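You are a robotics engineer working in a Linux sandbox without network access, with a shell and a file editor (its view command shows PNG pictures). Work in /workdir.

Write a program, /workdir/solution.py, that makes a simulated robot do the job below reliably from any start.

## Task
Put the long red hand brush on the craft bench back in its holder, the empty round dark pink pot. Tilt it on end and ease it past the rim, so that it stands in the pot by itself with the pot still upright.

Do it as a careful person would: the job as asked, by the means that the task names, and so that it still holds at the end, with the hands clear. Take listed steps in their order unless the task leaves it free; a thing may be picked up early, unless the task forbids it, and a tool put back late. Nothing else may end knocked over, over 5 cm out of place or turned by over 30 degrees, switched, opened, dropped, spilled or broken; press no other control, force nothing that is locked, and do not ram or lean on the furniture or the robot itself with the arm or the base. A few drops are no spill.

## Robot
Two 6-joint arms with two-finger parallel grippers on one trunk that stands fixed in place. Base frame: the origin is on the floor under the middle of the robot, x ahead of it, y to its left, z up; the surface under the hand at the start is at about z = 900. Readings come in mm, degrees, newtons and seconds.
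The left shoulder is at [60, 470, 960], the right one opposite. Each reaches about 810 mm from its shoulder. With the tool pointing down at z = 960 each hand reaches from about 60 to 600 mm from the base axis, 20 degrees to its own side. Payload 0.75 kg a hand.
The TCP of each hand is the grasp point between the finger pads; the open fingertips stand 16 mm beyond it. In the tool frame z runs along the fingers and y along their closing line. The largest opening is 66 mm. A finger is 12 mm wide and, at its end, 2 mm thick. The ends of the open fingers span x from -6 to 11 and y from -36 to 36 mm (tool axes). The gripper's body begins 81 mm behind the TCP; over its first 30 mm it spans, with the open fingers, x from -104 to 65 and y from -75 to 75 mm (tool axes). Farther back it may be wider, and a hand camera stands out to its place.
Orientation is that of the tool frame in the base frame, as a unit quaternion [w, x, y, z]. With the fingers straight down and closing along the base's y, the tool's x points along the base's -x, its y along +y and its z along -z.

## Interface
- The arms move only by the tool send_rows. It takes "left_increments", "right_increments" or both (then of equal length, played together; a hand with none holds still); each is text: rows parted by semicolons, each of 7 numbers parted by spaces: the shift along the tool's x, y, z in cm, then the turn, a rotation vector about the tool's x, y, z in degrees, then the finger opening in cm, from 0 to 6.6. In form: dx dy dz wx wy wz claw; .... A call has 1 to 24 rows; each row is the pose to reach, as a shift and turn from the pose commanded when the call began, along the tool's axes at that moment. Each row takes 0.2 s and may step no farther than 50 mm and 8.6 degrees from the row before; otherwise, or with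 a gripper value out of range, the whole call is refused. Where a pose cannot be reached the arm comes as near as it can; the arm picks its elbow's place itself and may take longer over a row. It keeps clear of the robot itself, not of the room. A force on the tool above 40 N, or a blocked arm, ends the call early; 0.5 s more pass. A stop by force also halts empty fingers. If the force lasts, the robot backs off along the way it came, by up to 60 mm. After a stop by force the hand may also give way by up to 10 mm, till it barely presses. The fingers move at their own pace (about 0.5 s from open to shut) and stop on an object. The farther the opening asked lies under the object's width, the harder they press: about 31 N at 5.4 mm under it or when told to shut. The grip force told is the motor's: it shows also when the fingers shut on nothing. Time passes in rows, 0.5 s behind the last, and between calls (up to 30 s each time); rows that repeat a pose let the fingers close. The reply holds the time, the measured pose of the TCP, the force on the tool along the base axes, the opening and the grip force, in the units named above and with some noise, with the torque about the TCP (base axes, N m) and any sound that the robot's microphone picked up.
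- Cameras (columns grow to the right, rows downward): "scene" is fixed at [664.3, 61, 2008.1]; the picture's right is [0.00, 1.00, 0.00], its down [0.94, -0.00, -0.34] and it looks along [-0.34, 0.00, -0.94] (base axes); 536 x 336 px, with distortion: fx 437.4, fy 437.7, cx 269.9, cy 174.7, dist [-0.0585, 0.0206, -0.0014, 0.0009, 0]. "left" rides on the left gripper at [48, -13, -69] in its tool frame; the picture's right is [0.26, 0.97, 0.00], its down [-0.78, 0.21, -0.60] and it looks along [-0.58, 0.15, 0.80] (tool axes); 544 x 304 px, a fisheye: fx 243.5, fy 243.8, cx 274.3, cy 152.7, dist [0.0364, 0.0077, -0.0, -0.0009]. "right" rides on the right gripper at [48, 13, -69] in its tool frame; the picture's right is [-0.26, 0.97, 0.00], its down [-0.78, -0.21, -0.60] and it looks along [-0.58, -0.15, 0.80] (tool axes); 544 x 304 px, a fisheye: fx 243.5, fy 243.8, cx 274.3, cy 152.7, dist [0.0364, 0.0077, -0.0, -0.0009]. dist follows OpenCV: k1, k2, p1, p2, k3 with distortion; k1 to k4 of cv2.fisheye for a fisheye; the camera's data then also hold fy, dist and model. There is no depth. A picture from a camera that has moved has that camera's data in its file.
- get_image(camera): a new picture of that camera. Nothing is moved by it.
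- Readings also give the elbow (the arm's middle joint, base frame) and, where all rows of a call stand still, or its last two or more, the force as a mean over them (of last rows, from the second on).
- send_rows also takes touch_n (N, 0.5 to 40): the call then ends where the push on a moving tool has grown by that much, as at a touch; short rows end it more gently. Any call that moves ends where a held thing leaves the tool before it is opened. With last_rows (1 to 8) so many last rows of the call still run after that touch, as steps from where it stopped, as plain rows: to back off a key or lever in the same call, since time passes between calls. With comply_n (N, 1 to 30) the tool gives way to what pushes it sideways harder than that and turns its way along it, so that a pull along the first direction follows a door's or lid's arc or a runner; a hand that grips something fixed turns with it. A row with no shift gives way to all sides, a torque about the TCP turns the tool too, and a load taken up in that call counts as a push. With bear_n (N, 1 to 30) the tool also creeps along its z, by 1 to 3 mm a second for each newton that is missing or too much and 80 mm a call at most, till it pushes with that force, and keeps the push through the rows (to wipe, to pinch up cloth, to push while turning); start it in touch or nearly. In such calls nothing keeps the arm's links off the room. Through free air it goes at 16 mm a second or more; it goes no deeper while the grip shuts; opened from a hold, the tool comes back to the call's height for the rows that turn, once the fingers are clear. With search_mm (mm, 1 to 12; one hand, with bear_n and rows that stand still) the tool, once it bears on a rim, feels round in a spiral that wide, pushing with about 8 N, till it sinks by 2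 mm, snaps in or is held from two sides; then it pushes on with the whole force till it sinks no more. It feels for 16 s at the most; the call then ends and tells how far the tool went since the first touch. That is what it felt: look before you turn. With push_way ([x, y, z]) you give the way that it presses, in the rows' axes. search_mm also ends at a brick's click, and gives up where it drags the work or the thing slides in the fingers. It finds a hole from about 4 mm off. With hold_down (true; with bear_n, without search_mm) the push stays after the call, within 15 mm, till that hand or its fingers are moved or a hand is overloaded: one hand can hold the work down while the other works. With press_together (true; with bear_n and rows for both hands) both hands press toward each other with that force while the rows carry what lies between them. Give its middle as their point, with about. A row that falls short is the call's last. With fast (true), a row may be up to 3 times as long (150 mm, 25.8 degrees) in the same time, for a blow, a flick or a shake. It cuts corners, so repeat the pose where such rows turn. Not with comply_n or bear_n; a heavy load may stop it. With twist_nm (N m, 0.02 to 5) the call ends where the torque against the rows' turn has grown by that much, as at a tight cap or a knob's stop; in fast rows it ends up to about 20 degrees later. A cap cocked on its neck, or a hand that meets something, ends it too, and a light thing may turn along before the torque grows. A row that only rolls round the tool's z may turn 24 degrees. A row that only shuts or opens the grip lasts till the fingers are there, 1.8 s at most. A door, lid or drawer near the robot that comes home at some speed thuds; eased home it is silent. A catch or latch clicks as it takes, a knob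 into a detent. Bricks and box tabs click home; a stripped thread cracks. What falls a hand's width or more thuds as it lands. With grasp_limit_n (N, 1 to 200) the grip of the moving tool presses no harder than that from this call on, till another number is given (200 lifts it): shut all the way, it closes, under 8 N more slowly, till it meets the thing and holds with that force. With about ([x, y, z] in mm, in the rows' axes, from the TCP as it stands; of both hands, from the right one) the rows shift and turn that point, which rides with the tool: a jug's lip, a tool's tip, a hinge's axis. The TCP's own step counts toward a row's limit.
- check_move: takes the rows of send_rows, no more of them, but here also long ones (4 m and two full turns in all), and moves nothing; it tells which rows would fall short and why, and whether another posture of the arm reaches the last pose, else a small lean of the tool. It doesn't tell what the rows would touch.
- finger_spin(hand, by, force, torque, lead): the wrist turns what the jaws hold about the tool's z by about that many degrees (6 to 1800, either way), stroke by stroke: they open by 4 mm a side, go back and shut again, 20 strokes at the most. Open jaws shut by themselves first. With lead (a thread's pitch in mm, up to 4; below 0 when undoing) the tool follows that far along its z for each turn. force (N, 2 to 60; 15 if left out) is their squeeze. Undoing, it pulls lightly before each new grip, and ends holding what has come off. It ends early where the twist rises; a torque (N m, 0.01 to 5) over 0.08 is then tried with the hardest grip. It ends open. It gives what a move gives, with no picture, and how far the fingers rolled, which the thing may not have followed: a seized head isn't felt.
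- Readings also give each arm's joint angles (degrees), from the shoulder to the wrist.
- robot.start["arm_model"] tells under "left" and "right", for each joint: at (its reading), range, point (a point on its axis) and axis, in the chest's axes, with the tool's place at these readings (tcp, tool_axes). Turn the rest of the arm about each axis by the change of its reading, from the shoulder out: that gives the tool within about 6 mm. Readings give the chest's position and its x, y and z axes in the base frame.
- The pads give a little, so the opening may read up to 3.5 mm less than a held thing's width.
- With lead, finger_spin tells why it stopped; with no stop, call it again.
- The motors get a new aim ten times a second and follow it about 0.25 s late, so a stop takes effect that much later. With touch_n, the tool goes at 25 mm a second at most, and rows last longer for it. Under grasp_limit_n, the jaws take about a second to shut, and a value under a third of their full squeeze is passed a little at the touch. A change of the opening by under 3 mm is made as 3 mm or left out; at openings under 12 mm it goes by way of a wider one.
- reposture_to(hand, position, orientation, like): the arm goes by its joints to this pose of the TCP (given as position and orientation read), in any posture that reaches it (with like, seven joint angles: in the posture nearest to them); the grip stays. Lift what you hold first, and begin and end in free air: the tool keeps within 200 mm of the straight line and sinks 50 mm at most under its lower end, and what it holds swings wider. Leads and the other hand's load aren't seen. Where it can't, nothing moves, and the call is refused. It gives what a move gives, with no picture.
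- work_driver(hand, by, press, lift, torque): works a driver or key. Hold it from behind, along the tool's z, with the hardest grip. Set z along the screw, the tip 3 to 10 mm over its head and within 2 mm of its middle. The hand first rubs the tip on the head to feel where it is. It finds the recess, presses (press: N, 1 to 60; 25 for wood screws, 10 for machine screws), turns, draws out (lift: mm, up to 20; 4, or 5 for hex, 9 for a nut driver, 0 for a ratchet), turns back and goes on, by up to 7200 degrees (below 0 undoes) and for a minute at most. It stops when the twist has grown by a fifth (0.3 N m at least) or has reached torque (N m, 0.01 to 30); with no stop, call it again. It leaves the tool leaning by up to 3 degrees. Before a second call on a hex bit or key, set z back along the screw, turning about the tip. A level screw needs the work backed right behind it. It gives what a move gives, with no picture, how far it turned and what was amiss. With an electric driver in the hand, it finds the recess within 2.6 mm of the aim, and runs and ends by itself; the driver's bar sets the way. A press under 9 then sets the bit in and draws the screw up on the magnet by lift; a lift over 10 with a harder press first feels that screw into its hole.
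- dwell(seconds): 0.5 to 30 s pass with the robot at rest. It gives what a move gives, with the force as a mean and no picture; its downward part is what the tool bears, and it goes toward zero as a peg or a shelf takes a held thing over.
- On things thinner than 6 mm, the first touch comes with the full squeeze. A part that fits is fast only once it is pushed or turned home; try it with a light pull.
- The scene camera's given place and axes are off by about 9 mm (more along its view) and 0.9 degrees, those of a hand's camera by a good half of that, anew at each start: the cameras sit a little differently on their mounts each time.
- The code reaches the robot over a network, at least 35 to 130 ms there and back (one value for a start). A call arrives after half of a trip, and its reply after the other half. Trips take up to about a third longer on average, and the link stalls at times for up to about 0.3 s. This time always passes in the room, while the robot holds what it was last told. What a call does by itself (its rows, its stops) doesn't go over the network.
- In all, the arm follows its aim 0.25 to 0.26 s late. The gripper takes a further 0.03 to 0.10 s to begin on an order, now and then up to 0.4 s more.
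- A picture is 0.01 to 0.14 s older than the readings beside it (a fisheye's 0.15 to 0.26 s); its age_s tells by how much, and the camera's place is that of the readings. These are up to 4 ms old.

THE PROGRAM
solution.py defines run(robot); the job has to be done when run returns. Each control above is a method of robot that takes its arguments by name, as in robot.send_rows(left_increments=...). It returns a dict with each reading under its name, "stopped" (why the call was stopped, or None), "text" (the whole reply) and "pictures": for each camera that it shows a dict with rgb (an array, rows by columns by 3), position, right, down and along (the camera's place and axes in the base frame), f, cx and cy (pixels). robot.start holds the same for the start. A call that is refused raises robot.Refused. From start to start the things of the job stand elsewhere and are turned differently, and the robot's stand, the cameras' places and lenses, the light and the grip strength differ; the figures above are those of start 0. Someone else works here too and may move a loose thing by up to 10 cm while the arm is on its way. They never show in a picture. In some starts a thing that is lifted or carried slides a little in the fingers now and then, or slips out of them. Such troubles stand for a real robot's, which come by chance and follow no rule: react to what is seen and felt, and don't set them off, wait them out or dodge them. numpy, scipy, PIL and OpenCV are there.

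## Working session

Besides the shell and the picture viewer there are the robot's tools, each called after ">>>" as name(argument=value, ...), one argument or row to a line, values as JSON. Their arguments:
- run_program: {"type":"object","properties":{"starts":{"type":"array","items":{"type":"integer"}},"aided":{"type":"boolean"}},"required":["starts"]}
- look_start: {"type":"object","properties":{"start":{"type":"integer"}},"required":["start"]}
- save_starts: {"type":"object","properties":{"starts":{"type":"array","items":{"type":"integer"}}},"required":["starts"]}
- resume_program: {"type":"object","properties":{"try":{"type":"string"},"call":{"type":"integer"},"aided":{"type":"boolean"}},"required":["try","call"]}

Start 0 reads:
time: 0.0
left_position: [300.5, 470.0, 1193.1]
left_orientation: [-0.003, 0.001, 1.0, 0.0]
left_wrist_force: [-0.6, 0.1, -0.5]
left_ft_torque: [-0.02, -0.01, 0.0]
left_finger_gap: 66.0
left_grip_force: 0.1
left_joint angles: [-0.1, -16.7, 0.0, 81.3, 0.0, 115.7, -0.2]
left_elbow: [31.0, 470.0, 1264.1]
right_position: [290.4, -202.8, 1197.3]
right_orientation: [-0.004, 0.0, 1.0, -0.003]
right_wrist_force: [0.1, 0.2, 0.3]
right_ft_torque: [-0.04, 0.05, -0.01]
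right_finger_gap: 66.0
right_grip_force: 0.0
right_joint angles: [49.2, 6.4, 0.0, 54.6, 0.1, 119.6, 49.2]
right_elbow: [120.2, -400.0, 1251.0]
chest position: [0.1, -0.1, 960.0]
chest axes: [[1.0, -0.0004, 0.0], [0.0004, 1.0, 0.0], [0.0, 0.0, 1.0]]
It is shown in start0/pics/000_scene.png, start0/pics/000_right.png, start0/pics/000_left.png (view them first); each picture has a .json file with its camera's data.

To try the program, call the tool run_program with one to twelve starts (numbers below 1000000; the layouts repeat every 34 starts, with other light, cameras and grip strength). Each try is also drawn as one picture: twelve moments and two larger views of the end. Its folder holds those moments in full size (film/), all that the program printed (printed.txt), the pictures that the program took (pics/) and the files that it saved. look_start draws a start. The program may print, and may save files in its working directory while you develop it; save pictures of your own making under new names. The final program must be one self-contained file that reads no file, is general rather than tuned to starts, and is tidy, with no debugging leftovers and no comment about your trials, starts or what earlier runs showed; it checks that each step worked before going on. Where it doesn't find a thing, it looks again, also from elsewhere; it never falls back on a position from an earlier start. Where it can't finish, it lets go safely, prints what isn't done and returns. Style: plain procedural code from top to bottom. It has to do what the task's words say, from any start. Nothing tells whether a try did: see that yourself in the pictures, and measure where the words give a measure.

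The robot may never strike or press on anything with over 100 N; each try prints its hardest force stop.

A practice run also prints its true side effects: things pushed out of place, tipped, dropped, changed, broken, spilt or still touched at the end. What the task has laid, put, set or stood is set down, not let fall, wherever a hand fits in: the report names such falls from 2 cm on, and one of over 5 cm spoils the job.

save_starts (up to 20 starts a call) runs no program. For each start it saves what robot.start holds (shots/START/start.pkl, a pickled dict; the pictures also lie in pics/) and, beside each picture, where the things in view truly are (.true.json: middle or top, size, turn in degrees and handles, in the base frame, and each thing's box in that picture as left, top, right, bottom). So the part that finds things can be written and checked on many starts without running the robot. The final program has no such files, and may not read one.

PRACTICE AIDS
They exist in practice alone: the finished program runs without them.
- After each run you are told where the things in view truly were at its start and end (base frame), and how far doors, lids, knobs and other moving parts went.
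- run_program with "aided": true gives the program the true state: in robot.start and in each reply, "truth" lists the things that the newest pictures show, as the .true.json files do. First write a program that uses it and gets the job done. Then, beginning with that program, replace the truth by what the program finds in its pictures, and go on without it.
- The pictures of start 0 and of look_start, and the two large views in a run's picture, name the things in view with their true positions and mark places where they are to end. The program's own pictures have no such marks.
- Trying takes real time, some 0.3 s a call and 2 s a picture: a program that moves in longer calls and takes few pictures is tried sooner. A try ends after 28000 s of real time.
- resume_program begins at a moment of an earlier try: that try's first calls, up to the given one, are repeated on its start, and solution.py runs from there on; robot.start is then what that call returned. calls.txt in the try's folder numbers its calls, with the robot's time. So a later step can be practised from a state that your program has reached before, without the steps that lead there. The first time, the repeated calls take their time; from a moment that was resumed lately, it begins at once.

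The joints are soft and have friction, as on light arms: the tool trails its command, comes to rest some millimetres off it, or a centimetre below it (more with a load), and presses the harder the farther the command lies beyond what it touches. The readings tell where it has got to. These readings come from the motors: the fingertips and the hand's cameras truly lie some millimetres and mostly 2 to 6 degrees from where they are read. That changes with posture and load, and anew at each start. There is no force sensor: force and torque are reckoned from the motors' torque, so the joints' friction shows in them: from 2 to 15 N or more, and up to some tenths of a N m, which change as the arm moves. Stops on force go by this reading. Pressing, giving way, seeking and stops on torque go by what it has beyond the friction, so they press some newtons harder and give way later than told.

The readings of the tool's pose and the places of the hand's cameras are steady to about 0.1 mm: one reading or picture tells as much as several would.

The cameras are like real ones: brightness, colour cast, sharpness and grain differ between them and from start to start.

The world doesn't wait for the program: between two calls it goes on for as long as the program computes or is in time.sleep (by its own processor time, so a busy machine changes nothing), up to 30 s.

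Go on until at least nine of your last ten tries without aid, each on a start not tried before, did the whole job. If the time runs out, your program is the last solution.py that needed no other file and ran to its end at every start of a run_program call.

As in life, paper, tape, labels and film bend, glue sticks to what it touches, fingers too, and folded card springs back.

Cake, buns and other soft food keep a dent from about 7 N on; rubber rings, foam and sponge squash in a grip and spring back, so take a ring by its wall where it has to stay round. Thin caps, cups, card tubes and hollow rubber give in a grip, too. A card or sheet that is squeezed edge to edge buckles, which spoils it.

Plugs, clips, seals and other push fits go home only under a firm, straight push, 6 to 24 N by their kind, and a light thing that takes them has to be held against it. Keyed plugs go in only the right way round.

View /workdir/start0/pics/000_scene.png

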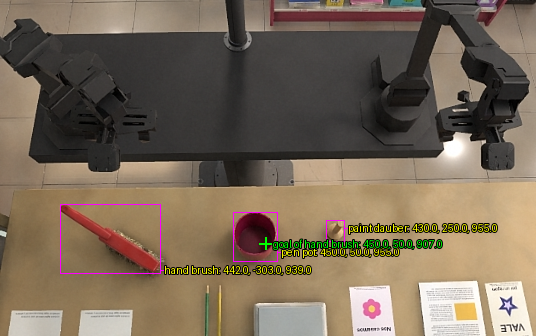

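View /workdir/start0/pics/000_right.png

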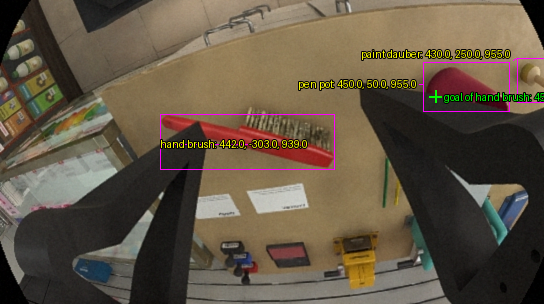

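View /workdir/start0/pics/000_left.png

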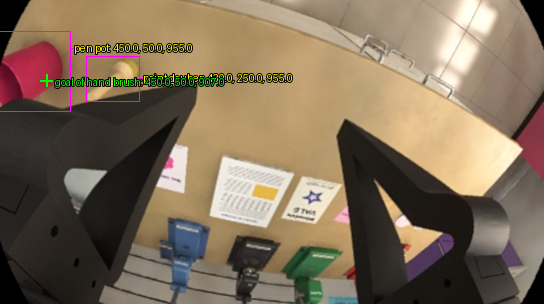

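```bash
cd /workdir; find . -type f | head -50; for f in start0/pics/*.json; do echo $f; cat $f; echo; done; nproc; python3 -c "import cv2, scipy, numpy; print(cv2.__version__, scipy.__version__, numpy.__version__)"; pip list 2>/dev/null
```

```text
./start0/pics/000_scene.png
./start0/pics/000_left.json
./start0/pics/000_left.png
./start0/pics/000_scene.json
./start0/pics/000_right.png
./start0/pics/000_right.json
start0/pics/000_left.json
{"position": [253.0, 456.9, 1262.0], "right": [-0.2542, 0.9672, 0.0028], "down": [0.78, 0.2034, 0.5918], "along": [0.5718, 0.1526, -0.8061], "f": 243.5, "cx": 274.3, "cy": 152.7, "fy": 243.8, "dist": [0.0364, 0.0077, -0.0, -0.0009], "model": "fisheye", "age_s": 0.197}
start0/pics/000_right.json
{"position": [243.5, -189.8, 1266.6], "right": [0.2558, 0.9667, -0.007], "down": [0.7804, -0.2022, 0.5917], "along": [0.5706, -0.1568, -0.8061], "f": 243.5, "cx": 274.3, "cy": 152.7, "fy": 243.8, "dist": [0.0364, 0.0077, -0.0, -0.0009], "model": "fisheye", "age_s": 0.246}
start0/pics/000_scene.json
{"position": [664.3, 61.0, 2008.1], "right": [0.0003, 1.0, 0.0], "down": [0.9401, -0.0003, -0.3409], "along": [-0.3409, 0.0001, -0.9401], "f": 437.4, "cx": 269.9, "cy": 174.7, "fy": 437.7, "dist": [-0.0585, 0.0206, -0.0014, 0.0009, 0], "model": "radial", "age_s": 0.096}
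2
4.12.0 1.16.1 2.3.5
```

>>> save_starts(
  starts=[0,1,2,3,4,5,6,7,8,9,10,11,12,13,14,15,16,17,18,19],
)

```text
shots/0: start.pkl, pics/000_scene.true.json, pics/000_right.true.json, pics/000_left.true.json
shots/1: start.pkl, pics/000_scene.true.json, pics/000_right.true.json, pics/000_left.true.json
shots/2: start.pkl, pics/000_scene.true.json, pics/000_right.true.json, pics/000_left.true.json
shots/3: start.pkl, pics/000_scene.true.json, pics/000_right.true.json, pics/000_left.true.json
shots/4: start.pkl, pics/000_scene.true.json, pics/000_right.true.json, pics/000_left.true.json
shots/5: start.pkl, pics/000_scene.true.json, pics/000_right.true.json, pics/000_left.true.json
shots/6: start.pkl, pics/000_scene.true.json, pics/000_right.true.json, pics/000_left.true.json
shots/7: start.pkl, pics/000_scene.true.json, pics/000_right.true.json, pics/000_left.true.json
shots/8: start.pkl, pics/000_scene.true.json, pics/000_right.true.json, pics/000_left.true.json
shots/9: start.pkl, pics/000_scene.true.json, pics/000_right.true.json, pics/000_left.true.json
shots/10: start.pkl, pics/000_scene.true.json, pics/000_right.true.json, pics/000_left.true.json
shots/11: start.pkl, pics/000_scene.true.json, pics/000_right.true.json, pics/000_left.true.json
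shots/12: start.pkl, pics/000_scene.true.json, pics/000_right.true.json, pics/000_left.true.json
shots/13: start.pkl, pics/000_scene.true.json, pics/000_right.true.json, pics/000_left.true.json
shots/14: start.pkl, pics/000_scene.true.json, pics/000_right.true.json, pics/000_left.true.json
shots/15: start.pkl, pics/000_scene.true.json, pics/000_right.true.json, pics/000_left.true.json
shots/16: start.pkl, pics/000_scene.true.json, pics/000_right.true.json, pics/000_left.true.json
shots/17: start.pkl, pics/000_scene.true.json, pics/000_right.true.json, pics/000_left.true.json
shots/18: start.pkl, pics/000_scene.true.json, pics/000_right.true.json, pics/000_left.true.json
shots/19: start.pkl, pics/000_scene.true.json, pics/000_right.true.json, pics/000_left.true.json
```

```bash
cd /workdir; ls -R shots/0; cat shots/0/pics/*.true.json; python3 -c "
import pickle
d=pickle.load(open('shots/0/start.pkl','rb'))
for k,v in d.items():
    if k=='pictures':
        for c,p in v.items():
            print(c,{a:(b if a!='rgb' else b.shape) for a,b in p.items()})
    else: print(k,repr(v))
"
```

```text
shots/0:
pics
start.pkl

shots/0/pics:
000_left.json
000_left.png
000_left.true.json
000_right.json
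000_right.png
000_right.true.json
000_scene.json
000_scene.png
000_scene.true.json
{"time_s": 0.0, "things": [{"name": "hand brush", "centre": [442.0, -303.0, 939.0], "size": [284.0, 36.0, 78.0], "yaw": 58.0, "tilt": 0, "foot_top_z": [900.0, 978.0], "handles": [[398.0, -375.0, 963.0]]}, {"name": "pen pot", "centre": [450.0, 50.0, 955.0], "size": [100.0, 100.0, 110.0], "yaw": 180.0, "tilt": 0, "foot_top_z": [900.0, 1010.0], "box": [-16, 31, 70, 111]}, {"name": "paint dauber", "centre": [430.0, 250.0, 955.0], "size": [42.0, 42.0, 110.0], "yaw": 180.0, "tilt": 0, "foot_top_z": [900.0, 1010.0], "box": [86, 56, 139, 101]}]}{"time_s": 0.0, "things": [{"name": "hand brush", "centre": [442.0, -303.0, 939.0], "size": [284.0, 36.0, 78.0], "yaw": 58.0, "tilt": 0, "foot_top_z": [900.0, 978.0], "handles": [[398.0, -375.0, 963.0]], "box": [160, 114, 334, 169]}, {"name": "pen pot", "centre": [450.0, 50.0, 955.0], "size": [100.0, 100.0, 110.0], "yaw": 180.0, "tilt": 0, "foot_top_z": [900.0, 1010.0], "box": [423, 62, 509, 111]}, {"name": "paint dauber", "centre": [430.0, 250.0, 955.0], "size": [42.0, 42.0, 110.0], "yaw": 180.0, "tilt": 0, "foot_top_z": [900.0, 1010.0], "box": [517, 58, 564, 102]}]}{"time_s": 0.0, "things": [{"name": "hand brush", "centre": [442.0, -303.0, 939.0], "size": [284.0, 36.0, 78.0], "yaw": 58.0, "tilt": 0, "foot_top_z": [900.0, 978.0], "handles": [[398.0, -375.0, 963.0]], "box": [60, 204, 160, 273]}, {"name": "pen pot", "centre": [450.0, 50.0, 955.0], "size": [100.0, 100.0, 110.0], "yaw": 180.0, "tilt": 0, "foot_top_z": [900.0, 1010.0], "box": [233, 212, 277, 261]}, {"name": "paint dauber", "centre": [430.0, 250.0, 955.0], "size": [42.0, 42.0, 110.0], "yaw": 180.0, "tilt": 0, "foot_top_z": [900.0, 1010.0], "box": [326, 220, 344, 241]}]}stopped None
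text 'time: 0.0\nleft_position: [300.5, 470.0, 1193.1]\nleft_orientation: [-0.003, 0.001, 1.0, 0.0]\nleft_wrist_force: [-0.6, 0.1, -0.5]\nleft_ft_torque: [-0.02, -0.01, 0.0]\nleft_finger_gap: 66.0\nleft_grip_force: 0.1\nleft_joint angles: [-0.1, -16.7, 0.0, 81.3, 0.0, 115.7, -0.2]\nleft_elbow: [31.0, 470.0, 1264.1]\nright_position: [290.4, -202.8, 1197.3]\nright_orientation: [-0.004, 0.0, 1.0, -0.003]\nright_wrist_force: [0.1, 0.2, 0.3]\nright_ft_torque: [-0.04, 0.05, -0.01]\nright_finger_gap: 66.0\nright_grip_force: 0.0\nright_joint angles: [49.2, 6.4, 0.0, 54.6, 0.1, 119.6, 49.2]\nright_elbow: [120.2, -400.0, 1251.0]\nchest position: [0.1, -0.1, 960.0]\nchest axes: [[1.0, -0.0004, 0.0], [0.0004, 1.0, 0.0], [0.0, 0.0, 1.0]]'
time 0.0
left_position [300.5, 470.0, 1193.1]
left_orientation [-0.003, 0.001, 1.0, 0.0]
left_wrist_force [-0.6, 0.1, -0.5]
left_ft_torque [-0.02, -0.01, 0.0]
left_finger_gap 66.0
left_grip_force 0.1
left_joint angles [-0.1, -16.7, 0.0, 81.3, 0.0, 115.7, -0.2]
left_elbow [31.0, 470.0, 1264.1]
right_position [290.4, -202.8, 1197.3]
right_orientation [-0.004, 0.0, 1.0, -0.003]
right_wrist_force [0.1, 0.2, 0.3]
right_ft_torque [-0.04, 0.05, -0.01]
right_finger_gap 66.0
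right_grip_force 0.0
right_joint angles [49.2, 6.4, 0.0, 54.6, 0.1, 119.6, 49.2]
right_elbow [120.2, -400.0, 1251.0]
chest position [0.1, -0.1, 960.0]
chest axes [[1.0, -0.0004, 0.0], [0.0004, 1.0, 0.0], [0.0, 0.0, 1.0]]
scene {'position': array([ 664.3,   61. , 2008.1]), 'right': array([3.e-04, 1.e+00, 0.e+00]), 'down': array([ 9.401e-01, -3.000e-04, -3.409e-01]), 'along': array([-3.409e-01,  1.000e-04, -9.401e-01]), 'f': 437.4, 'cx': 269.9, 'cy': 174.7, 'fy': 437.7, 'dist': array([-0.0585,  0.0206, -0.0014,  0.0009,  0.    ]), 'model': 'radial', 'age_s': 0.096, 'rgb': (336, 536, 3)}
right {'position': array([ 243.5, -189.8, 1266.6]), 'right': array([ 0.2558,  0.9667, -0.007 ]), 'down': array([ 0.7804, -0.2022,  0.5917]), 'along': array([ 0.5706, -0.1568, -0.8061]), 'f': 243.5, 'cx': 274.3, 'cy': 152.7, 'fy': 243.8, 'dist': array([ 0.0364,  0.0077, -0.    , -0.0009]), 'model': 'fisheye', 'age_s': 0.246, 'rgb': (304, 544, 3)}
left {'position': array([ 253. ,  456.9, 1262. ]), 'right': array([-0.2542,  0.9672,  0.0028]), 'down': array([0.78  , 0.2034, 0.5918]), 'along': array([ 0.5718,  0.1526, -0.8061]), 'f': 243.5, 'cx': 274.3, 'cy': 152.7, 'fy': 243.8, 'dist': array([ 0.0364,  0.0077, -0.    , -0.0009]), 'model': 'fisheye', 'age_s': 0.197, 'rgb': (304, 544, 3)}
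arm_model {'left': {'at': [-0.08, -16.7, 0.0, 81.35, 0.03, 115.75, -0.22], 'range': [[-175.0, 175.0], [-104.0, 70.0], [0.0, 0.0], [2.0, 178.0], [-175.0, 175.0], [-105.0, 126.0], [-175.0, 175.0]], 'point': [[60.0, 470.0, -48.1], [60.0, 470.0, 0.0], [60.0, 470.0, 0.0], [30.9, 470.0, 304.5], [211.6, 470.2, 390.1], [302.0, 470.3, 432.9], [301.2, 470.3, 328.1]], 'axis': [[0.0, 0.0, -1.0], [-0.0013, 1.0, 0.0], [0.0, 0.0, 0.0], [-0.0013, 1.0, 0.0], [-0.9037, -0.0012, -0.4281], [-0.0011, 1.0, -0.0005], [0.007, 0.0005, 1.0]], 'slides': [False, False, False, False, False, False, False], 'tcp': [300.7, 470.2, 233.1], 'tool_axes': [[-1.0, 0.0019, 0.0062], [0.0019, 1.0, -0.0005], [-0.0062, -0.0005, -1.0]]}, 'right': {'at': [49.16, 6.4, 0.0, 54.58, 0.13, 119.61, 49.16], 'range': [[-175.0, 175.0], [-104.0, 70.0], [0.0, 0.0], [2.0, 178.0], [-175.0, 175.0], [-105.0, 126.0], [-175.0, 175.0]], 'point': [[60.0, -470.0, -48.0], [60.0, -470.0, 0.0], [60.0, -470.0, 0.0], [120.6, -399.9, 291.5], [234.9, -267.6, 388.5], [292.1, -201.5, 437.0], [291.3, -202.2, 332.3]], 'axis': [[0.0, 0.0, 1.0], [-0.7566, 0.6539, 0.0], [0.0, 0.0, 0.0], [-0.7566, 0.6539, 0.0], [0.5718, 0.6616, 0.4851], [-0.7572, 0.6531, 0.0019], [-0.0081, -0.0065, -0.9999]], 'slides': [False, False, False, False, False, False, False], 'tcp': [290.6, -202.8, 237.3], 'tool_axes': [[-1.0, -0.0004, 0.0073], [-0.0004, 1.0, -0.0065], [-0.0073, -0.0065, -1.0]]}}
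```

```bash
cd /workdir; python3 -c "
import json,pickle
for i in range(20):
    t=json.load(open(f'shots/{i}/pics/000_scene.true.json'))
    d=pickle.load(open(f'shots/{i}/start.pkl','rb'))
    print(i, d['left_position'], d['right_position'], d['pictures']['scene']['position'])
    print('   ',t)
"
```

```text
0 [300.5, 470.0, 1193.1] [290.4, -202.8, 1197.3] [ 664.3   61.  2008.1]
    {'time_s': 0.0, 'things': [{'name': 'hand brush', 'centre': [442.0, -303.0, 939.0], 'size': [284.0, 36.0, 78.0], 'yaw': 58.0, 'tilt': 0, 'foot_top_z': [900.0, 978.0], 'handles': [[398.0, -375.0, 963.0]], 'box': [60, 204, 160, 273]}, {'name': 'pen pot', 'centre': [450.0, 50.0, 955.0], 'size': [100.0, 100.0, 110.0], 'yaw': 180.0, 'tilt': 0, 'foot_top_z': [900.0, 1010.0], 'box': [233, 212, 277, 261]}, {'name': 'paint dauber', 'centre': [430.0, 250.0, 955.0], 'size': [42.0, 42.0, 110.0], 'yaw': 180.0, 'tilt': 0, 'foot_top_z': [900.0, 1010.0], 'box': [326, 220, 344, 241]}]}
1 [300.8, 470.3, 1192.1] [255.5, -137.4, 1196.3] [ 248.7  264.7 1965.5]
    {'time_s': 0.0, 'things': [{'name': 'hand brush', 'centre': [376.0, -222.0, 939.0], 'size': [284.0, 36.0, 78.0], 'yaw': 3.0, 'tilt': 0, 'foot_top_z': [900.0, 978.0], 'handles': [[292.0, -227.0, 963.0]], 'box': [208, 121, 292, 141]}, {'name': 'pen pot', 'centre': [400.0, 100.0, 955.0], 'size': [100.0, 100.0, 110.0], 'yaw': -180.0, 'tilt': 0, 'foot_top_z': [900.0, 1010.0], 'box': [197, 226, 243, 276]}, {'name': 'paint dauber', 'centre': [380.0, 300.0, 955.0], 'size': [42.0, 42.0, 110.0], 'yaw': 180.0, 'tilt': 0, 'foot_top_z': [900.0, 1010.0], 'box': [201, 333, 220, 352]}, {'name': 'wedding card', 'centre': [585.0, 380.0, 900.0], 'size': [100.0, 140.0, 1.0], 'yaw': -89.0, 'tilt': 0, 'foot_top_z': [900.0, 901.0], 'box': [87, 328, 152, 352]}, {'name':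 'lecture notes', 'centre': [610.0, 575.0, 903.0], 'size': [148.0, 200.0, 7.0], 'yaw': -90.0, 'tilt': 0, 'foot_top_z': [900.0, 907.0]}]}
2 [300.8, 469.9, 1194.9] [297.4, -193.5, 1197.3] [ 633.5   11.3 1984.5]
    {'time_s': 0.0, 'things': [{'name': 'hand brush', 'centre': [545.0, -191.0, 939.0], 'size': [284.0, 36.0, 78.0], 'yaw': -109.0, 'tilt': 0, 'foot_top_z': [900.0, 978.0], 'handles': [[573.0, -111.0, 963.0]], 'box': [104, 285, 230, 303]}, {'name': 'pen pot', 'centre': [450.0, 100.0, 955.0], 'size': [100.0, 100.0, 110.0], 'yaw': 180.0, 'tilt': 0, 'foot_top_z': [900.0, 1010.0], 'box': [254, 188, 299, 237]}, {'name': 'paint dauber', 'centre': [430.0, 300.0, 955.0], 'size': [42.0, 42.0, 110.0], 'yaw': 180.0, 'tilt': 0, 'foot_top_z': [900.0, 1010.0], 'box': [341, 171, 361, 194]}]}
3 [300.7, 470.0, 1197.5] [257.8, -133.0, 1197.2] [ 593.3   97.9 1986. ]
    {'time_s': 0.0, 'things': [{'name': 'hand brush', 'centre': [447.0, -234.0, 939.0], 'size': [284.0, 36.0, 78.0], 'yaw': 30.0, 'tilt': 0, 'foot_top_z': [900.0, 978.0], 'handles': [[374.0, -276.0, 963.0]], 'box': [96, 185, 164, 290]}, {'name': 'pen pot', 'centre': [450.0, 100.0, 955.0], 'size': [100.0, 100.0, 110.0], 'yaw': 180.0, 'tilt': 0, 'foot_top_z': [900.0, 1010.0], 'box': [247, 202, 293, 250]}, {'name': 'paint dauber', 'centre': [430.0, 300.0, 955.0], 'size': [42.0, 42.0, 110.0], 'yaw': 180.0, 'tilt': 0, 'foot_top_z': [900.0, 1010.0], 'box': [343, 206, 363, 225]}]}
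4 [300.6, 470.0, 1192.5] [252.8, -142.4, 1196.8] [ 635.5   77.4 1971.5]
    {'time_s': 0.0, 'things': [{'name': 'hand brush', 'centre': [625.0, -137.0, 939.0], 'size': [284.0, 36.0, 78.0], 'yaw': -172.0, 'tilt': 0, 'foot_top_z': [900.0, 978.0], 'handles': [[709.0, -125.0, 963.0]], 'box': [192, 177, 206, 270]}, {'name': 'pen pot', 'centre': [450.0, 50.0, 955.0], 'size': [100.0, 100.0, 110.0], 'yaw': -180.0, 'tilt': 0, 'foot_top_z': [900.0, 1010.0], 'box': [245, 150, 278, 187]}, {'name': 'paint dauber', 'centre': [430.0, 250.0, 955.0], 'size': [42.0, 42.0, 110.0], 'yaw': 180.0, 'tilt': 0, 'foot_top_z': [900.0, 1010.0], 'box': [315, 161, 330, 176]}]}
5 [300.5, 470.1, 1194.2] [292.0, -201.0, 1197.1] [ 499.6  152.2 2007.4]
    {'time_s': 0.0, 'things': [{'name': 'hand brush', 'centre': [417.0, -217.0, 939.0], 'size': [284.0, 36.0, 78.0], 'yaw': -83.0, 'tilt': 0, 'foot_top_z': [900.0, 978.0], 'handles': [[406.0, -133.0, 963.0]], 'box': [170, 112, 248, 191]}, {'name': 'pen pot', 'centre': [500.0, 50.0, 955.0], 'size': [100.0, 100.0, 110.0], 'yaw': -180.0, 'tilt': 0, 'foot_top_z': [900.0, 1010.0], 'box': [222, 233, 266, 278]}, {'name': 'paint dauber', 'centre': [480.0, 250.0, 955.0], 'size': [42.0, 42.0, 110.0], 'yaw': 180.0, 'tilt': 0, 'foot_top_z': [900.0, 1010.0], 'box': [293, 312, 310, 331]}]}
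6 [300.7, 470.4, 1193.2] [289.7, -204.9, 1197.0] [ 344.6 -376.7 2014.9]
    {'time_s': 0.0, 'things': [{'name': 'hand brush', 'centre': [508.0, -346.0, 939.0], 'size': [284.0, 36.0, 78.0], 'yaw': 79.0, 'tilt': 0, 'foot_top_z': [900.0, 978.0], 'handles': [[492.0, -429.0, 963.0]], 'box': [309, 223, 320, 301]}, {'name': 'pen pot', 'centre': [450.0, 100.0, 955.0], 'size': [100.0, 100.0, 110.0], 'yaw': -180.0, 'tilt': 0, 'foot_top_z': [900.0, 1010.0], 'box': [274, 138, 298, 169]}, {'name': 'paint dauber', 'centre': [430.0, 300.0, 955.0], 'size': [42.0, 42.0, 110.0], 'yaw': 180.0, 'tilt': 0, 'foot_top_z': [900.0, 1010.0], 'box': [272, 107, 280, 125]}]}
7 [300.8, 470.2, 1194.2] [260.0, -129.8, 1197.2] [ 317.6  325.  1959.3]
    {'time_s': 0.0, 'things': [{'name': 'hand brush', 'centre': [409.0, -201.0, 939.0], 'size': [284.0, 36.0, 78.0], 'yaw': -154.0, 'tilt': 0, 'foot_top_z': [900.0, 978.0], 'handles': [[486.0, -164.0, 963.0]], 'box': [177, 102, 279, 151]}, {'name': 'pen pot', 'centre': [400.0, 150.0, 955.0], 'size': [100.0, 100.0, 110.0], 'yaw': 180.0, 'tilt': 0, 'foot_top_z': [900.0, 1010.0], 'box': [207, 238, 254, 288]}, {'name': 'paint dauber', 'centre': [380.0, 350.0, 955.0], 'size': [42.0, 42.0, 110.0], 'yaw': 180.0, 'tilt': 0, 'foot_top_z': [900.0, 1010.0], 'box': [235, 348, 251, 353]}, {'name': 'wedding card', 'centre': [585.0, 430.0, 900.0], 'size': [100.0, 140.0, 1.0], 'yaw': -89.0, 'tilt': 0, 'foot_top_z': [900.0, 901.0]}]}
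8 [300.8, 469.5, 1194.3] [288.2, -207.0, 1197.5] [ 769.1  -28.6 2318.7]
    {'time_s': 0.0, 'things': [{'name': 'hand brush', 'centre': [511.0, -216.0, 939.0], 'size': [284.0, 36.0, 78.0], 'yaw': 94.0, 'tilt': 0, 'foot_top_z': [900.0, 978.0], 'handles': [[517.0, -300.0, 963.0]], 'box': [144, 232, 234, 267]}, {'name': 'pen pot', 'centre': [450.0, 50.0, 955.0], 'size': [100.0, 100.0, 110.0], 'yaw': 180.0, 'tilt': 0, 'foot_top_z': [900.0, 1010.0], 'box': [250, 191, 282, 228]}, {'name': 'paint dauber', 'centre': [430.0, 250.0, 955.0], 'size': [42.0, 42.0, 110.0], 'yaw': 180.0, 'tilt': 0, 'foot_top_z': [900.0, 1010.0], 'box': [316, 182, 329, 200]}]}
9 [300.7, 470.2, 1194.6] [294.5, -197.6, 1197.8] [ 454.1  -74.9 2075.9]
    {'time_s': 0.0, 'things': [{'name': 'hand brush', 'centre': [491.0, -336.0, 939.0], 'size': [284.0, 36.0, 78.0], 'yaw': 76.0, 'tilt': 0, 'foot_top_z': [900.0, 978.0], 'handles': [[471.0, -419.0, 963.0]], 'box': [111, 226, 224, 245]}, {'name': 'pen pot', 'centre': [450.0, 50.0, 955.0], 'size': [100.0, 100.0, 110.0], 'yaw': 180.0, 'tilt': 0, 'foot_top_z': [900.0, 1010.0], 'box': [296, 175, 338, 216]}, {'name': 'paint dauber', 'centre': [430.0, 250.0, 955.0], 'size': [42.0, 42.0, 110.0], 'yaw': 180.0, 'tilt': 0, 'foot_top_z': [900.0, 1010.0], 'box': [377, 169, 400, 185]}]}
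10 [301.0, 469.8, 1193.6] [261.5, -127.1, 1196.7] [ 439.3    5.3 1961.9]
    {'time_s': 0.0, 'things': [{'name': 'hand brush', 'centre': [409.0, -134.0, 939.0], 'size': [284.0, 36.0, 78.0], 'yaw': 39.0, 'tilt': 0, 'foot_top_z': [900.0, 978.0], 'handles': [[343.0, -187.0, 963.0]], 'box': [181, 173, 245, 269]}, {'name': 'pen pot', 'centre': [450.0, 100.0, 955.0], 'size': [100.0, 100.0, 110.0], 'yaw': 180.0, 'tilt': 0, 'foot_top_z': [900.0, 1010.0], 'box': [287, 221, 333, 269]}, {'name': 'paint dauber', 'centre': [430.0, 300.0, 955.0], 'size': [42.0, 42.0, 110.0], 'yaw': 180.0, 'tilt': 0, 'foot_top_z': [900.0, 1010.0], 'box': [382, 238, 407, 256]}]}
11 [301.2, 470.4, 1193.2] [302.7, -184.3, 1197.8] [ 643.9  158.7 1958.5]
    {'time_s': 0.0, 'things': [{'name': 'hand brush', 'centre': [465.0, -249.0, 939.0], 'size': [284.0, 36.0, 78.0], 'yaw': -7.0, 'tilt': 0, 'foot_top_z': [900.0, 978.0], 'handles': [[380.0, -240.0, 963.0]], 'box': [89, 161, 146, 273]}, {'name': 'pen pot', 'centre': [450.0, 100.0, 955.0], 'size': [100.0, 100.0, 110.0], 'yaw': 180.0, 'tilt': 0, 'foot_top_z': [900.0, 1010.0], 'box': [241, 214, 286, 264]}, {'name': 'paint dauber', 'centre': [430.0, 300.0, 955.0], 'size': [42.0, 42.0, 110.0], 'yaw': 180.0, 'tilt': 0, 'foot_top_z': [900.0, 1010.0], 'box': [338, 244, 358, 264]}]}
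12 [301.2, 470.0, 1195.4] [280.1, -217.4, 1197.5] [  55.3   83.6 1981.6]
    {'time_s': 0.0, 'things': [{'name': 'hand brush', 'centre': [377.0, -229.0, 939.0], 'size': [284.0, 36.0, 78.0], 'yaw': 58.0, 'tilt': 0, 'foot_top_z': [900.0, 978.0], 'handles': [[333.0, -301.0, 963.0]], 'box': [353, 157, 458, 223]}, {'name': 'pen pot', 'centre': [450.0, 50.0, 955.0], 'size': [100.0, 100.0, 110.0], 'yaw': -180.0, 'tilt': 0, 'foot_top_z': [900.0, 1010.0], 'box': [272, 130, 314, 181]}, {'name': 'paint dauber', 'centre': [430.0, 250.0, 955.0], 'size': [42.0, 42.0, 110.0], 'yaw': 180.0, 'tilt': 0, 'foot_top_z': [900.0, 1010.0], 'box': [206, 149, 222, 174]}]}
13 [299.5, 469.9, 1157.7] [300.2, -469.9, 1158.3] [ 609.7  -93.3 2018.6]
    {'time_s': 0.0, 'things': [{'name': 'hand brush', 'centre': [520.0, -252.0, 939.0], 'size': [284.0, 36.0, 78.0], 'yaw': 97.0, 'tilt': 0, 'foot_top_z': [900.0, 978.0], 'handles': [[530.0, -336.0, 963.0]], 'box': [152, 259, 263, 306]}, {'name': 'pen pot', 'centre': [450.0, 100.0, 955.0], 'size': [100.0, 100.0, 110.0], 'yaw': -180.0, 'tilt': 0, 'foot_top_z': [900.0, 1010.0], 'box': [317, 201, 360, 245]}, {'name': 'paint dauber', 'centre': [430.0, 300.0, 955.0], 'size': [42.0, 42.0, 110.0], 'yaw': 180.0, 'tilt': 0, 'foot_top_z': [900.0, 1010.0], 'box': [394, 192, 418, 212]}, {'name': 'wedding card', 'centre': [635.0, 380.0, 900.0], 'size': [100.0, 140.0, 1.0], 'yaw': -89.0, 'tilt': 0, 'foot_top_z': [900.0, 901.0], 'box': [427, 241, 481, 303]}, {'name': 'box of staples', 'centre': [455.0, -710.0, 831.0], 'size': [190.0, 110.0, 42.0], 'yaw': -89.0, 'tilt': 0, 'foot_top_z': [810.0, 852.0], 'box': [13, 270, 83, 328]}, {'name': 'parcel label', 'centre': [650.0, -430.0, 900.0], 'size': [125.0, 80.0, 1.0], 'yaw': -90.0, 'tilt': 0, 'foot_top_z': [900.0, 901.0], 'box':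 [126, 329, 178, 352]}]}
14 [300.8, 469.8, 1194.4] [267.2, -232.7, 1197.8] [ 300.6  177.8 2062.2]
    {'time_s': 0.0, 'things': [{'name': 'hand brush', 'centre': [429.0, -359.0, 939.0], 'size': [284.0, 36.0, 78.0], 'yaw': 53.0, 'tilt': 0, 'foot_top_z': [900.0, 978.0], 'handles': [[378.0, -427.0, 963.0]], 'box': [223, 65, 302, 135]}, {'name': 'pen pot', 'centre': [450.0, 50.0, 955.0], 'size': [100.0, 100.0, 110.0], 'yaw': 180.0, 'tilt': 0, 'foot_top_z': [900.0, 1010.0], 'box': [203, 218, 245, 262]}, {'name': 'paint dauber', 'centre': [430.0, 250.0, 955.0], 'size': [42.0, 42.0, 110.0], 'yaw': 180.0, 'tilt': 0, 'foot_top_z': [900.0, 1010.0], 'box': [209, 315, 226, 332]}]}
15 [301.0, 470.4, 1194.9] [302.8, -184.9, 1197.6] [ 665.3  107.1 1927.4]
    {'time_s': 0.0, 'things': [{'name': 'hand brush', 'centre': [365.0, -247.0, 939.0], 'size': [284.0, 36.0, 78.0], 'yaw': -3.0, 'tilt': 0, 'foot_top_z': [900.0, 978.0], 'handles': [[281.0, -242.0, 963.0]], 'box': [113, 157, 147, 278]}, {'name': 'pen pot', 'centre': [400.0, 150.0, 955.0], 'size': [100.0, 100.0, 110.0], 'yaw': 180.0, 'tilt': 0, 'foot_top_z': [900.0, 1010.0], 'box': [281, 205, 328, 259]}, {'name': 'paint dauber', 'centre': [380.0, 350.0, 955.0], 'size': [42.0, 42.0, 110.0], 'yaw': 180.0, 'tilt': 0, 'foot_top_z': [900.0, 1010.0], 'box': [377, 217, 401, 242]}, {'name': 'wedding card', 'centre': [585.0, 430.0, 900.0], 'size': [100.0, 140.0, 1.0], 'yaw': -89.0, 'tilt': 0, 'foot_top_z': [900.0, 901.0], 'box': [401, 292, 454, 352]}, {'name': 'invoice card', 'centre': [600.0, -210.0, 900.0], 'size': [125.0, 80.0, 1.0], 'yaw': -90.0, 'tilt': 0, 'foot_top_z': [900.0, 901.0], 'box': [110, 303, 170, 343]}]}
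16 [300.6, 469.7, 1194.3] [253.0, -142.6, 1196.7] [ 357.3  339.1 1963.7]
    {'time_s': 0.0, 'things': [{'name': 'hand brush', 'centre': [448.0, -219.0, 939.0], 'size': [284.0, 36.0, 78.0], 'yaw': -154.0, 'tilt': 0, 'foot_top_z': [900.0, 978.0], 'handles': [[524.0, -181.0, 963.0]], 'box': [173, 106, 275, 152]}, {'name': 'pen pot', 'centre': [450.0, 100.0, 955.0], 'size': [100.0, 100.0, 110.0], 'yaw': -180.0, 'tilt': 0, 'foot_top_z': [900.0, 1010.0], 'box': [195, 224, 241, 276]}, {'name': 'paint dauber', 'centre': [430.0, 300.0, 955.0], 'size': [42.0, 42.0, 110.0], 'yaw': 180.0, 'tilt': 0, 'foot_top_z': [900.0, 1010.0], 'box': [219, 333, 237, 353]}]}
17 [300.7, 469.5, 1192.7] [260.6, -127.9, 1196.8] [ 663.3  289.2 2304.8]
    {'time_s': 0.0, 'things': [{'name': 'hand brush', 'centre': [448.0, -192.0, 939.0], 'size': [284.0, 36.0, 78.0], 'yaw': 62.0, 'tilt': 0, 'foot_top_z': [900.0, 978.0], 'handles': [[408.0, -266.0, 963.0]], 'box': [196, 114, 228, 193]}, {'name': 'pen pot', 'centre': [500.0, 150.0, 955.0], 'size': [100.0, 100.0, 110.0], 'yaw': 180.0, 'tilt': 0, 'foot_top_z': [900.0, 1010.0], 'box': [260, 214, 293, 250]}, {'name': 'paint dauber', 'centre': [480.0, 350.0, 955.0], 'size': [42.0, 42.0, 110.0], 'yaw': 180.0, 'tilt': 0, 'foot_top_z': [900.0, 1010.0], 'box': [321, 266, 335, 280]}]}
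18 [300.6, 469.9, 1193.4] [257.2, -134.1, 1197.4] [ 293.2  228.4 1963.5]
    {'time_s': 0.0, 'things': [{'name': 'hand brush', 'centre': [359.0, -105.0, 939.0], 'size': [284.0, 36.0, 78.0], 'yaw': -77.0, 'tilt': 0, 'foot_top_z': [900.0, 978.0], 'handles': [[340.0, -22.0, 963.0]], 'box': [210, 98, 253, 206]}, {'name': 'pen pot', 'centre': [400.0, 100.0, 955.0], 'size': [100.0, 100.0, 110.0], 'yaw': 180.0, 'tilt': 0, 'foot_top_z': [900.0, 1010.0], 'box': [194, 212, 241, 260]}, {'name': 'paint dauber', 'centre': [380.0, 300.0, 955.0], 'size': [42.0, 42.0, 110.0], 'yaw': 180.0, 'tilt': 0, 'foot_top_z': [900.0, 1010.0], 'box': [228, 317, 246, 337]}, {'name': 'wedding card', 'centre': [585.0, 380.0, 900.0], 'size': [100.0, 140.0, 1.0], 'yaw': -89.0, 'tilt': 0, 'foot_top_z': [900.0, 901.0], 'box': [119, 344, 180, 352]}, {'name': 'lecture notes', 'centre': [610.0, 575.0, 903.0], 'size': [148.0, 200.0, 7.0], 'yaw': -90.0, 'tilt': 0, 'foot_top_z': [900.0, 907.0]}]}
19 [301.3, 469.5, 1193.2] [278.1, -219.5, 1197.9] [ 415.5 -356.4 1993.8]
    {'time_s': 0.0, 'things': [{'name': 'hand brush', 'centre': [444.0, -328.0, 939.0], 'size': [284.0, 36.0, 78.0], 'yaw': 56.0, 'tilt': 0, 'foot_top_z': [900.0, 978.0], 'handles': [[397.0, -398.0, 963.0]], 'box': [243, 235, 316, 304]}, {'name': 'pen pot', 'centre': [450.0, 100.0, 955.0], 'size': [100.0, 100.0, 110.0], 'yaw': -180.0, 'tilt': 0, 'foot_top_z': [900.0, 1010.0], 'box': [297, 120, 330, 159]}, {'name': 'paint dauber', 'centre': [430.0, 300.0, 955.0], 'size': [42.0, 42.0, 110.0], 'yaw': 180.0, 'tilt': 0, 'foot_top_z': [900.0, 1010.0], 'box': [311, 77, 323, 101]}]}
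```

>>> save_starts(
  starts=[20,21,22,23,24,25,26,27,28,29,30,31,32,33,34,35,36,37,38,39],
)

```text
shots/20: start.pkl, pics/000_scene.true.json, pics/000_right.true.json, pics/000_left.true.json
shots/21: start.pkl, pics/000_scene.true.json, pics/000_right.true.json, pics/000_left.true.json
shots/22: start.pkl, pics/000_scene.true.json, pics/000_right.true.json, pics/000_left.true.json
shots/23: start.pkl, pics/000_scene.true.json, pics/000_right.true.json, pics/000_left.true.json
shots/24: start.pkl, pics/000_scene.true.json, pics/000_right.true.json, pics/000_left.true.json
shots/25: start.pkl, pics/000_scene.true.json, pics/000_right.true.json, pics/000_left.true.json
shots/26: start.pkl, pics/000_scene.true.json, pics/000_right.true.json, pics/000_left.true.json
shots/27: start.pkl, pics/000_scene.true.json, pics/000_right.true.json, pics/000_left.true.json
shots/28: start.pkl, pics/000_scene.true.json, pics/000_right.true.json, pics/000_left.true.json
shots/29: start.pkl, pics/000_scene.true.json, pics/000_right.true.json, pics/000_left.true.json
shots/30: start.pkl, pics/000_scene.true.json, pics/000_right.true.json, pics/000_left.true.json
shots/31: start.pkl, pics/000_scene.true.json, pics/000_right.true.json, pics/000_left.true.json
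shots/32: start.pkl, pics/000_scene.true.json, pics/000_right.true.json, pics/000_left.true.json
shots/33: start.pkl, pics/000_scene.true.json, pics/000_right.true.json, pics/000_left.true.json
shots/34: start.pkl, pics/000_scene.true.json, pics/000_right.true.json, pics/000_left.true.json
shots/35: start.pkl, pics/000_scene.true.json, pics/000_right.true.json, pics/000_left.true.json
shots/36: start.pkl, pics/000_scene.true.json, pics/000_right.true.json, pics/000_left.true.json
shots/37: start.pkl, pics/000_scene.true.json, pics/000_right.true.json, pics/000_left.true.json
shots/38: start.pkl, pics/000_scene.true.json, pics/000_right.true.json, pics/000_left.true.json
shots/39: start.pkl, pics/000_scene.true.json, pics/000_right.true.json, pics/000_left.true.json
```

```bash
cd /workdir; mkdir -p dev; cat > dev/mont.py <<'E'
import sys,cv2,numpy as np
def mont(files,out,cols=3,scale=1.0,labels=None):
    ims=[]
    for k,f in enumerate(files):
        im=cv2.imread(f) if isinstance(f,str) else f.copy()
        if scale!=1: im=cv2.resize(im,None,fx=scale,fy=scale,interpolation=cv2.INTER_CUBIC if scale>1 else cv2.INTER_AREA)
        lab=labels[k] if labels else (f[-28:] if isinstance(f,str) else str(k))
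        cv2.putText(im,str(lab),(4,14),cv2.FONT_HERSHEY_SIMPLEX,0.5,(0,0,0),3);cv2.putText(im,str(lab),(4,14),cv2.FONT_HERSHEY_SIMPLEX,0.5,(0,255,255),1)
        ims.append(im)
    h=max(i.shape[0] for i in ims);w=max(i.shape[1] for i in ims)
    rows=(len(ims)+cols-1)//cols
    M=np.zeros((rows*h,cols*w,3),np.uint8)
    for k,im in enumerate(ims):
        r,c=divmod(k,cols);M[r*h:r*h+im.shape[0],c*w:c*w+im.shape[1]]=im
    cv2.imwrite(out,M)
if __name__=='__main__':
    mont(sys.argv[4:],sys.argv[1],int(sys.argv[2]),float(sys.argv[3]))
E
python3 dev/mont.py dev/m1.png 3 1 $(for i in 1 2 3 4 5 6 7 8 9 10 11 12; do echo shots/$i/pics/000_scene.png; done)
```

```text
(no output)
```

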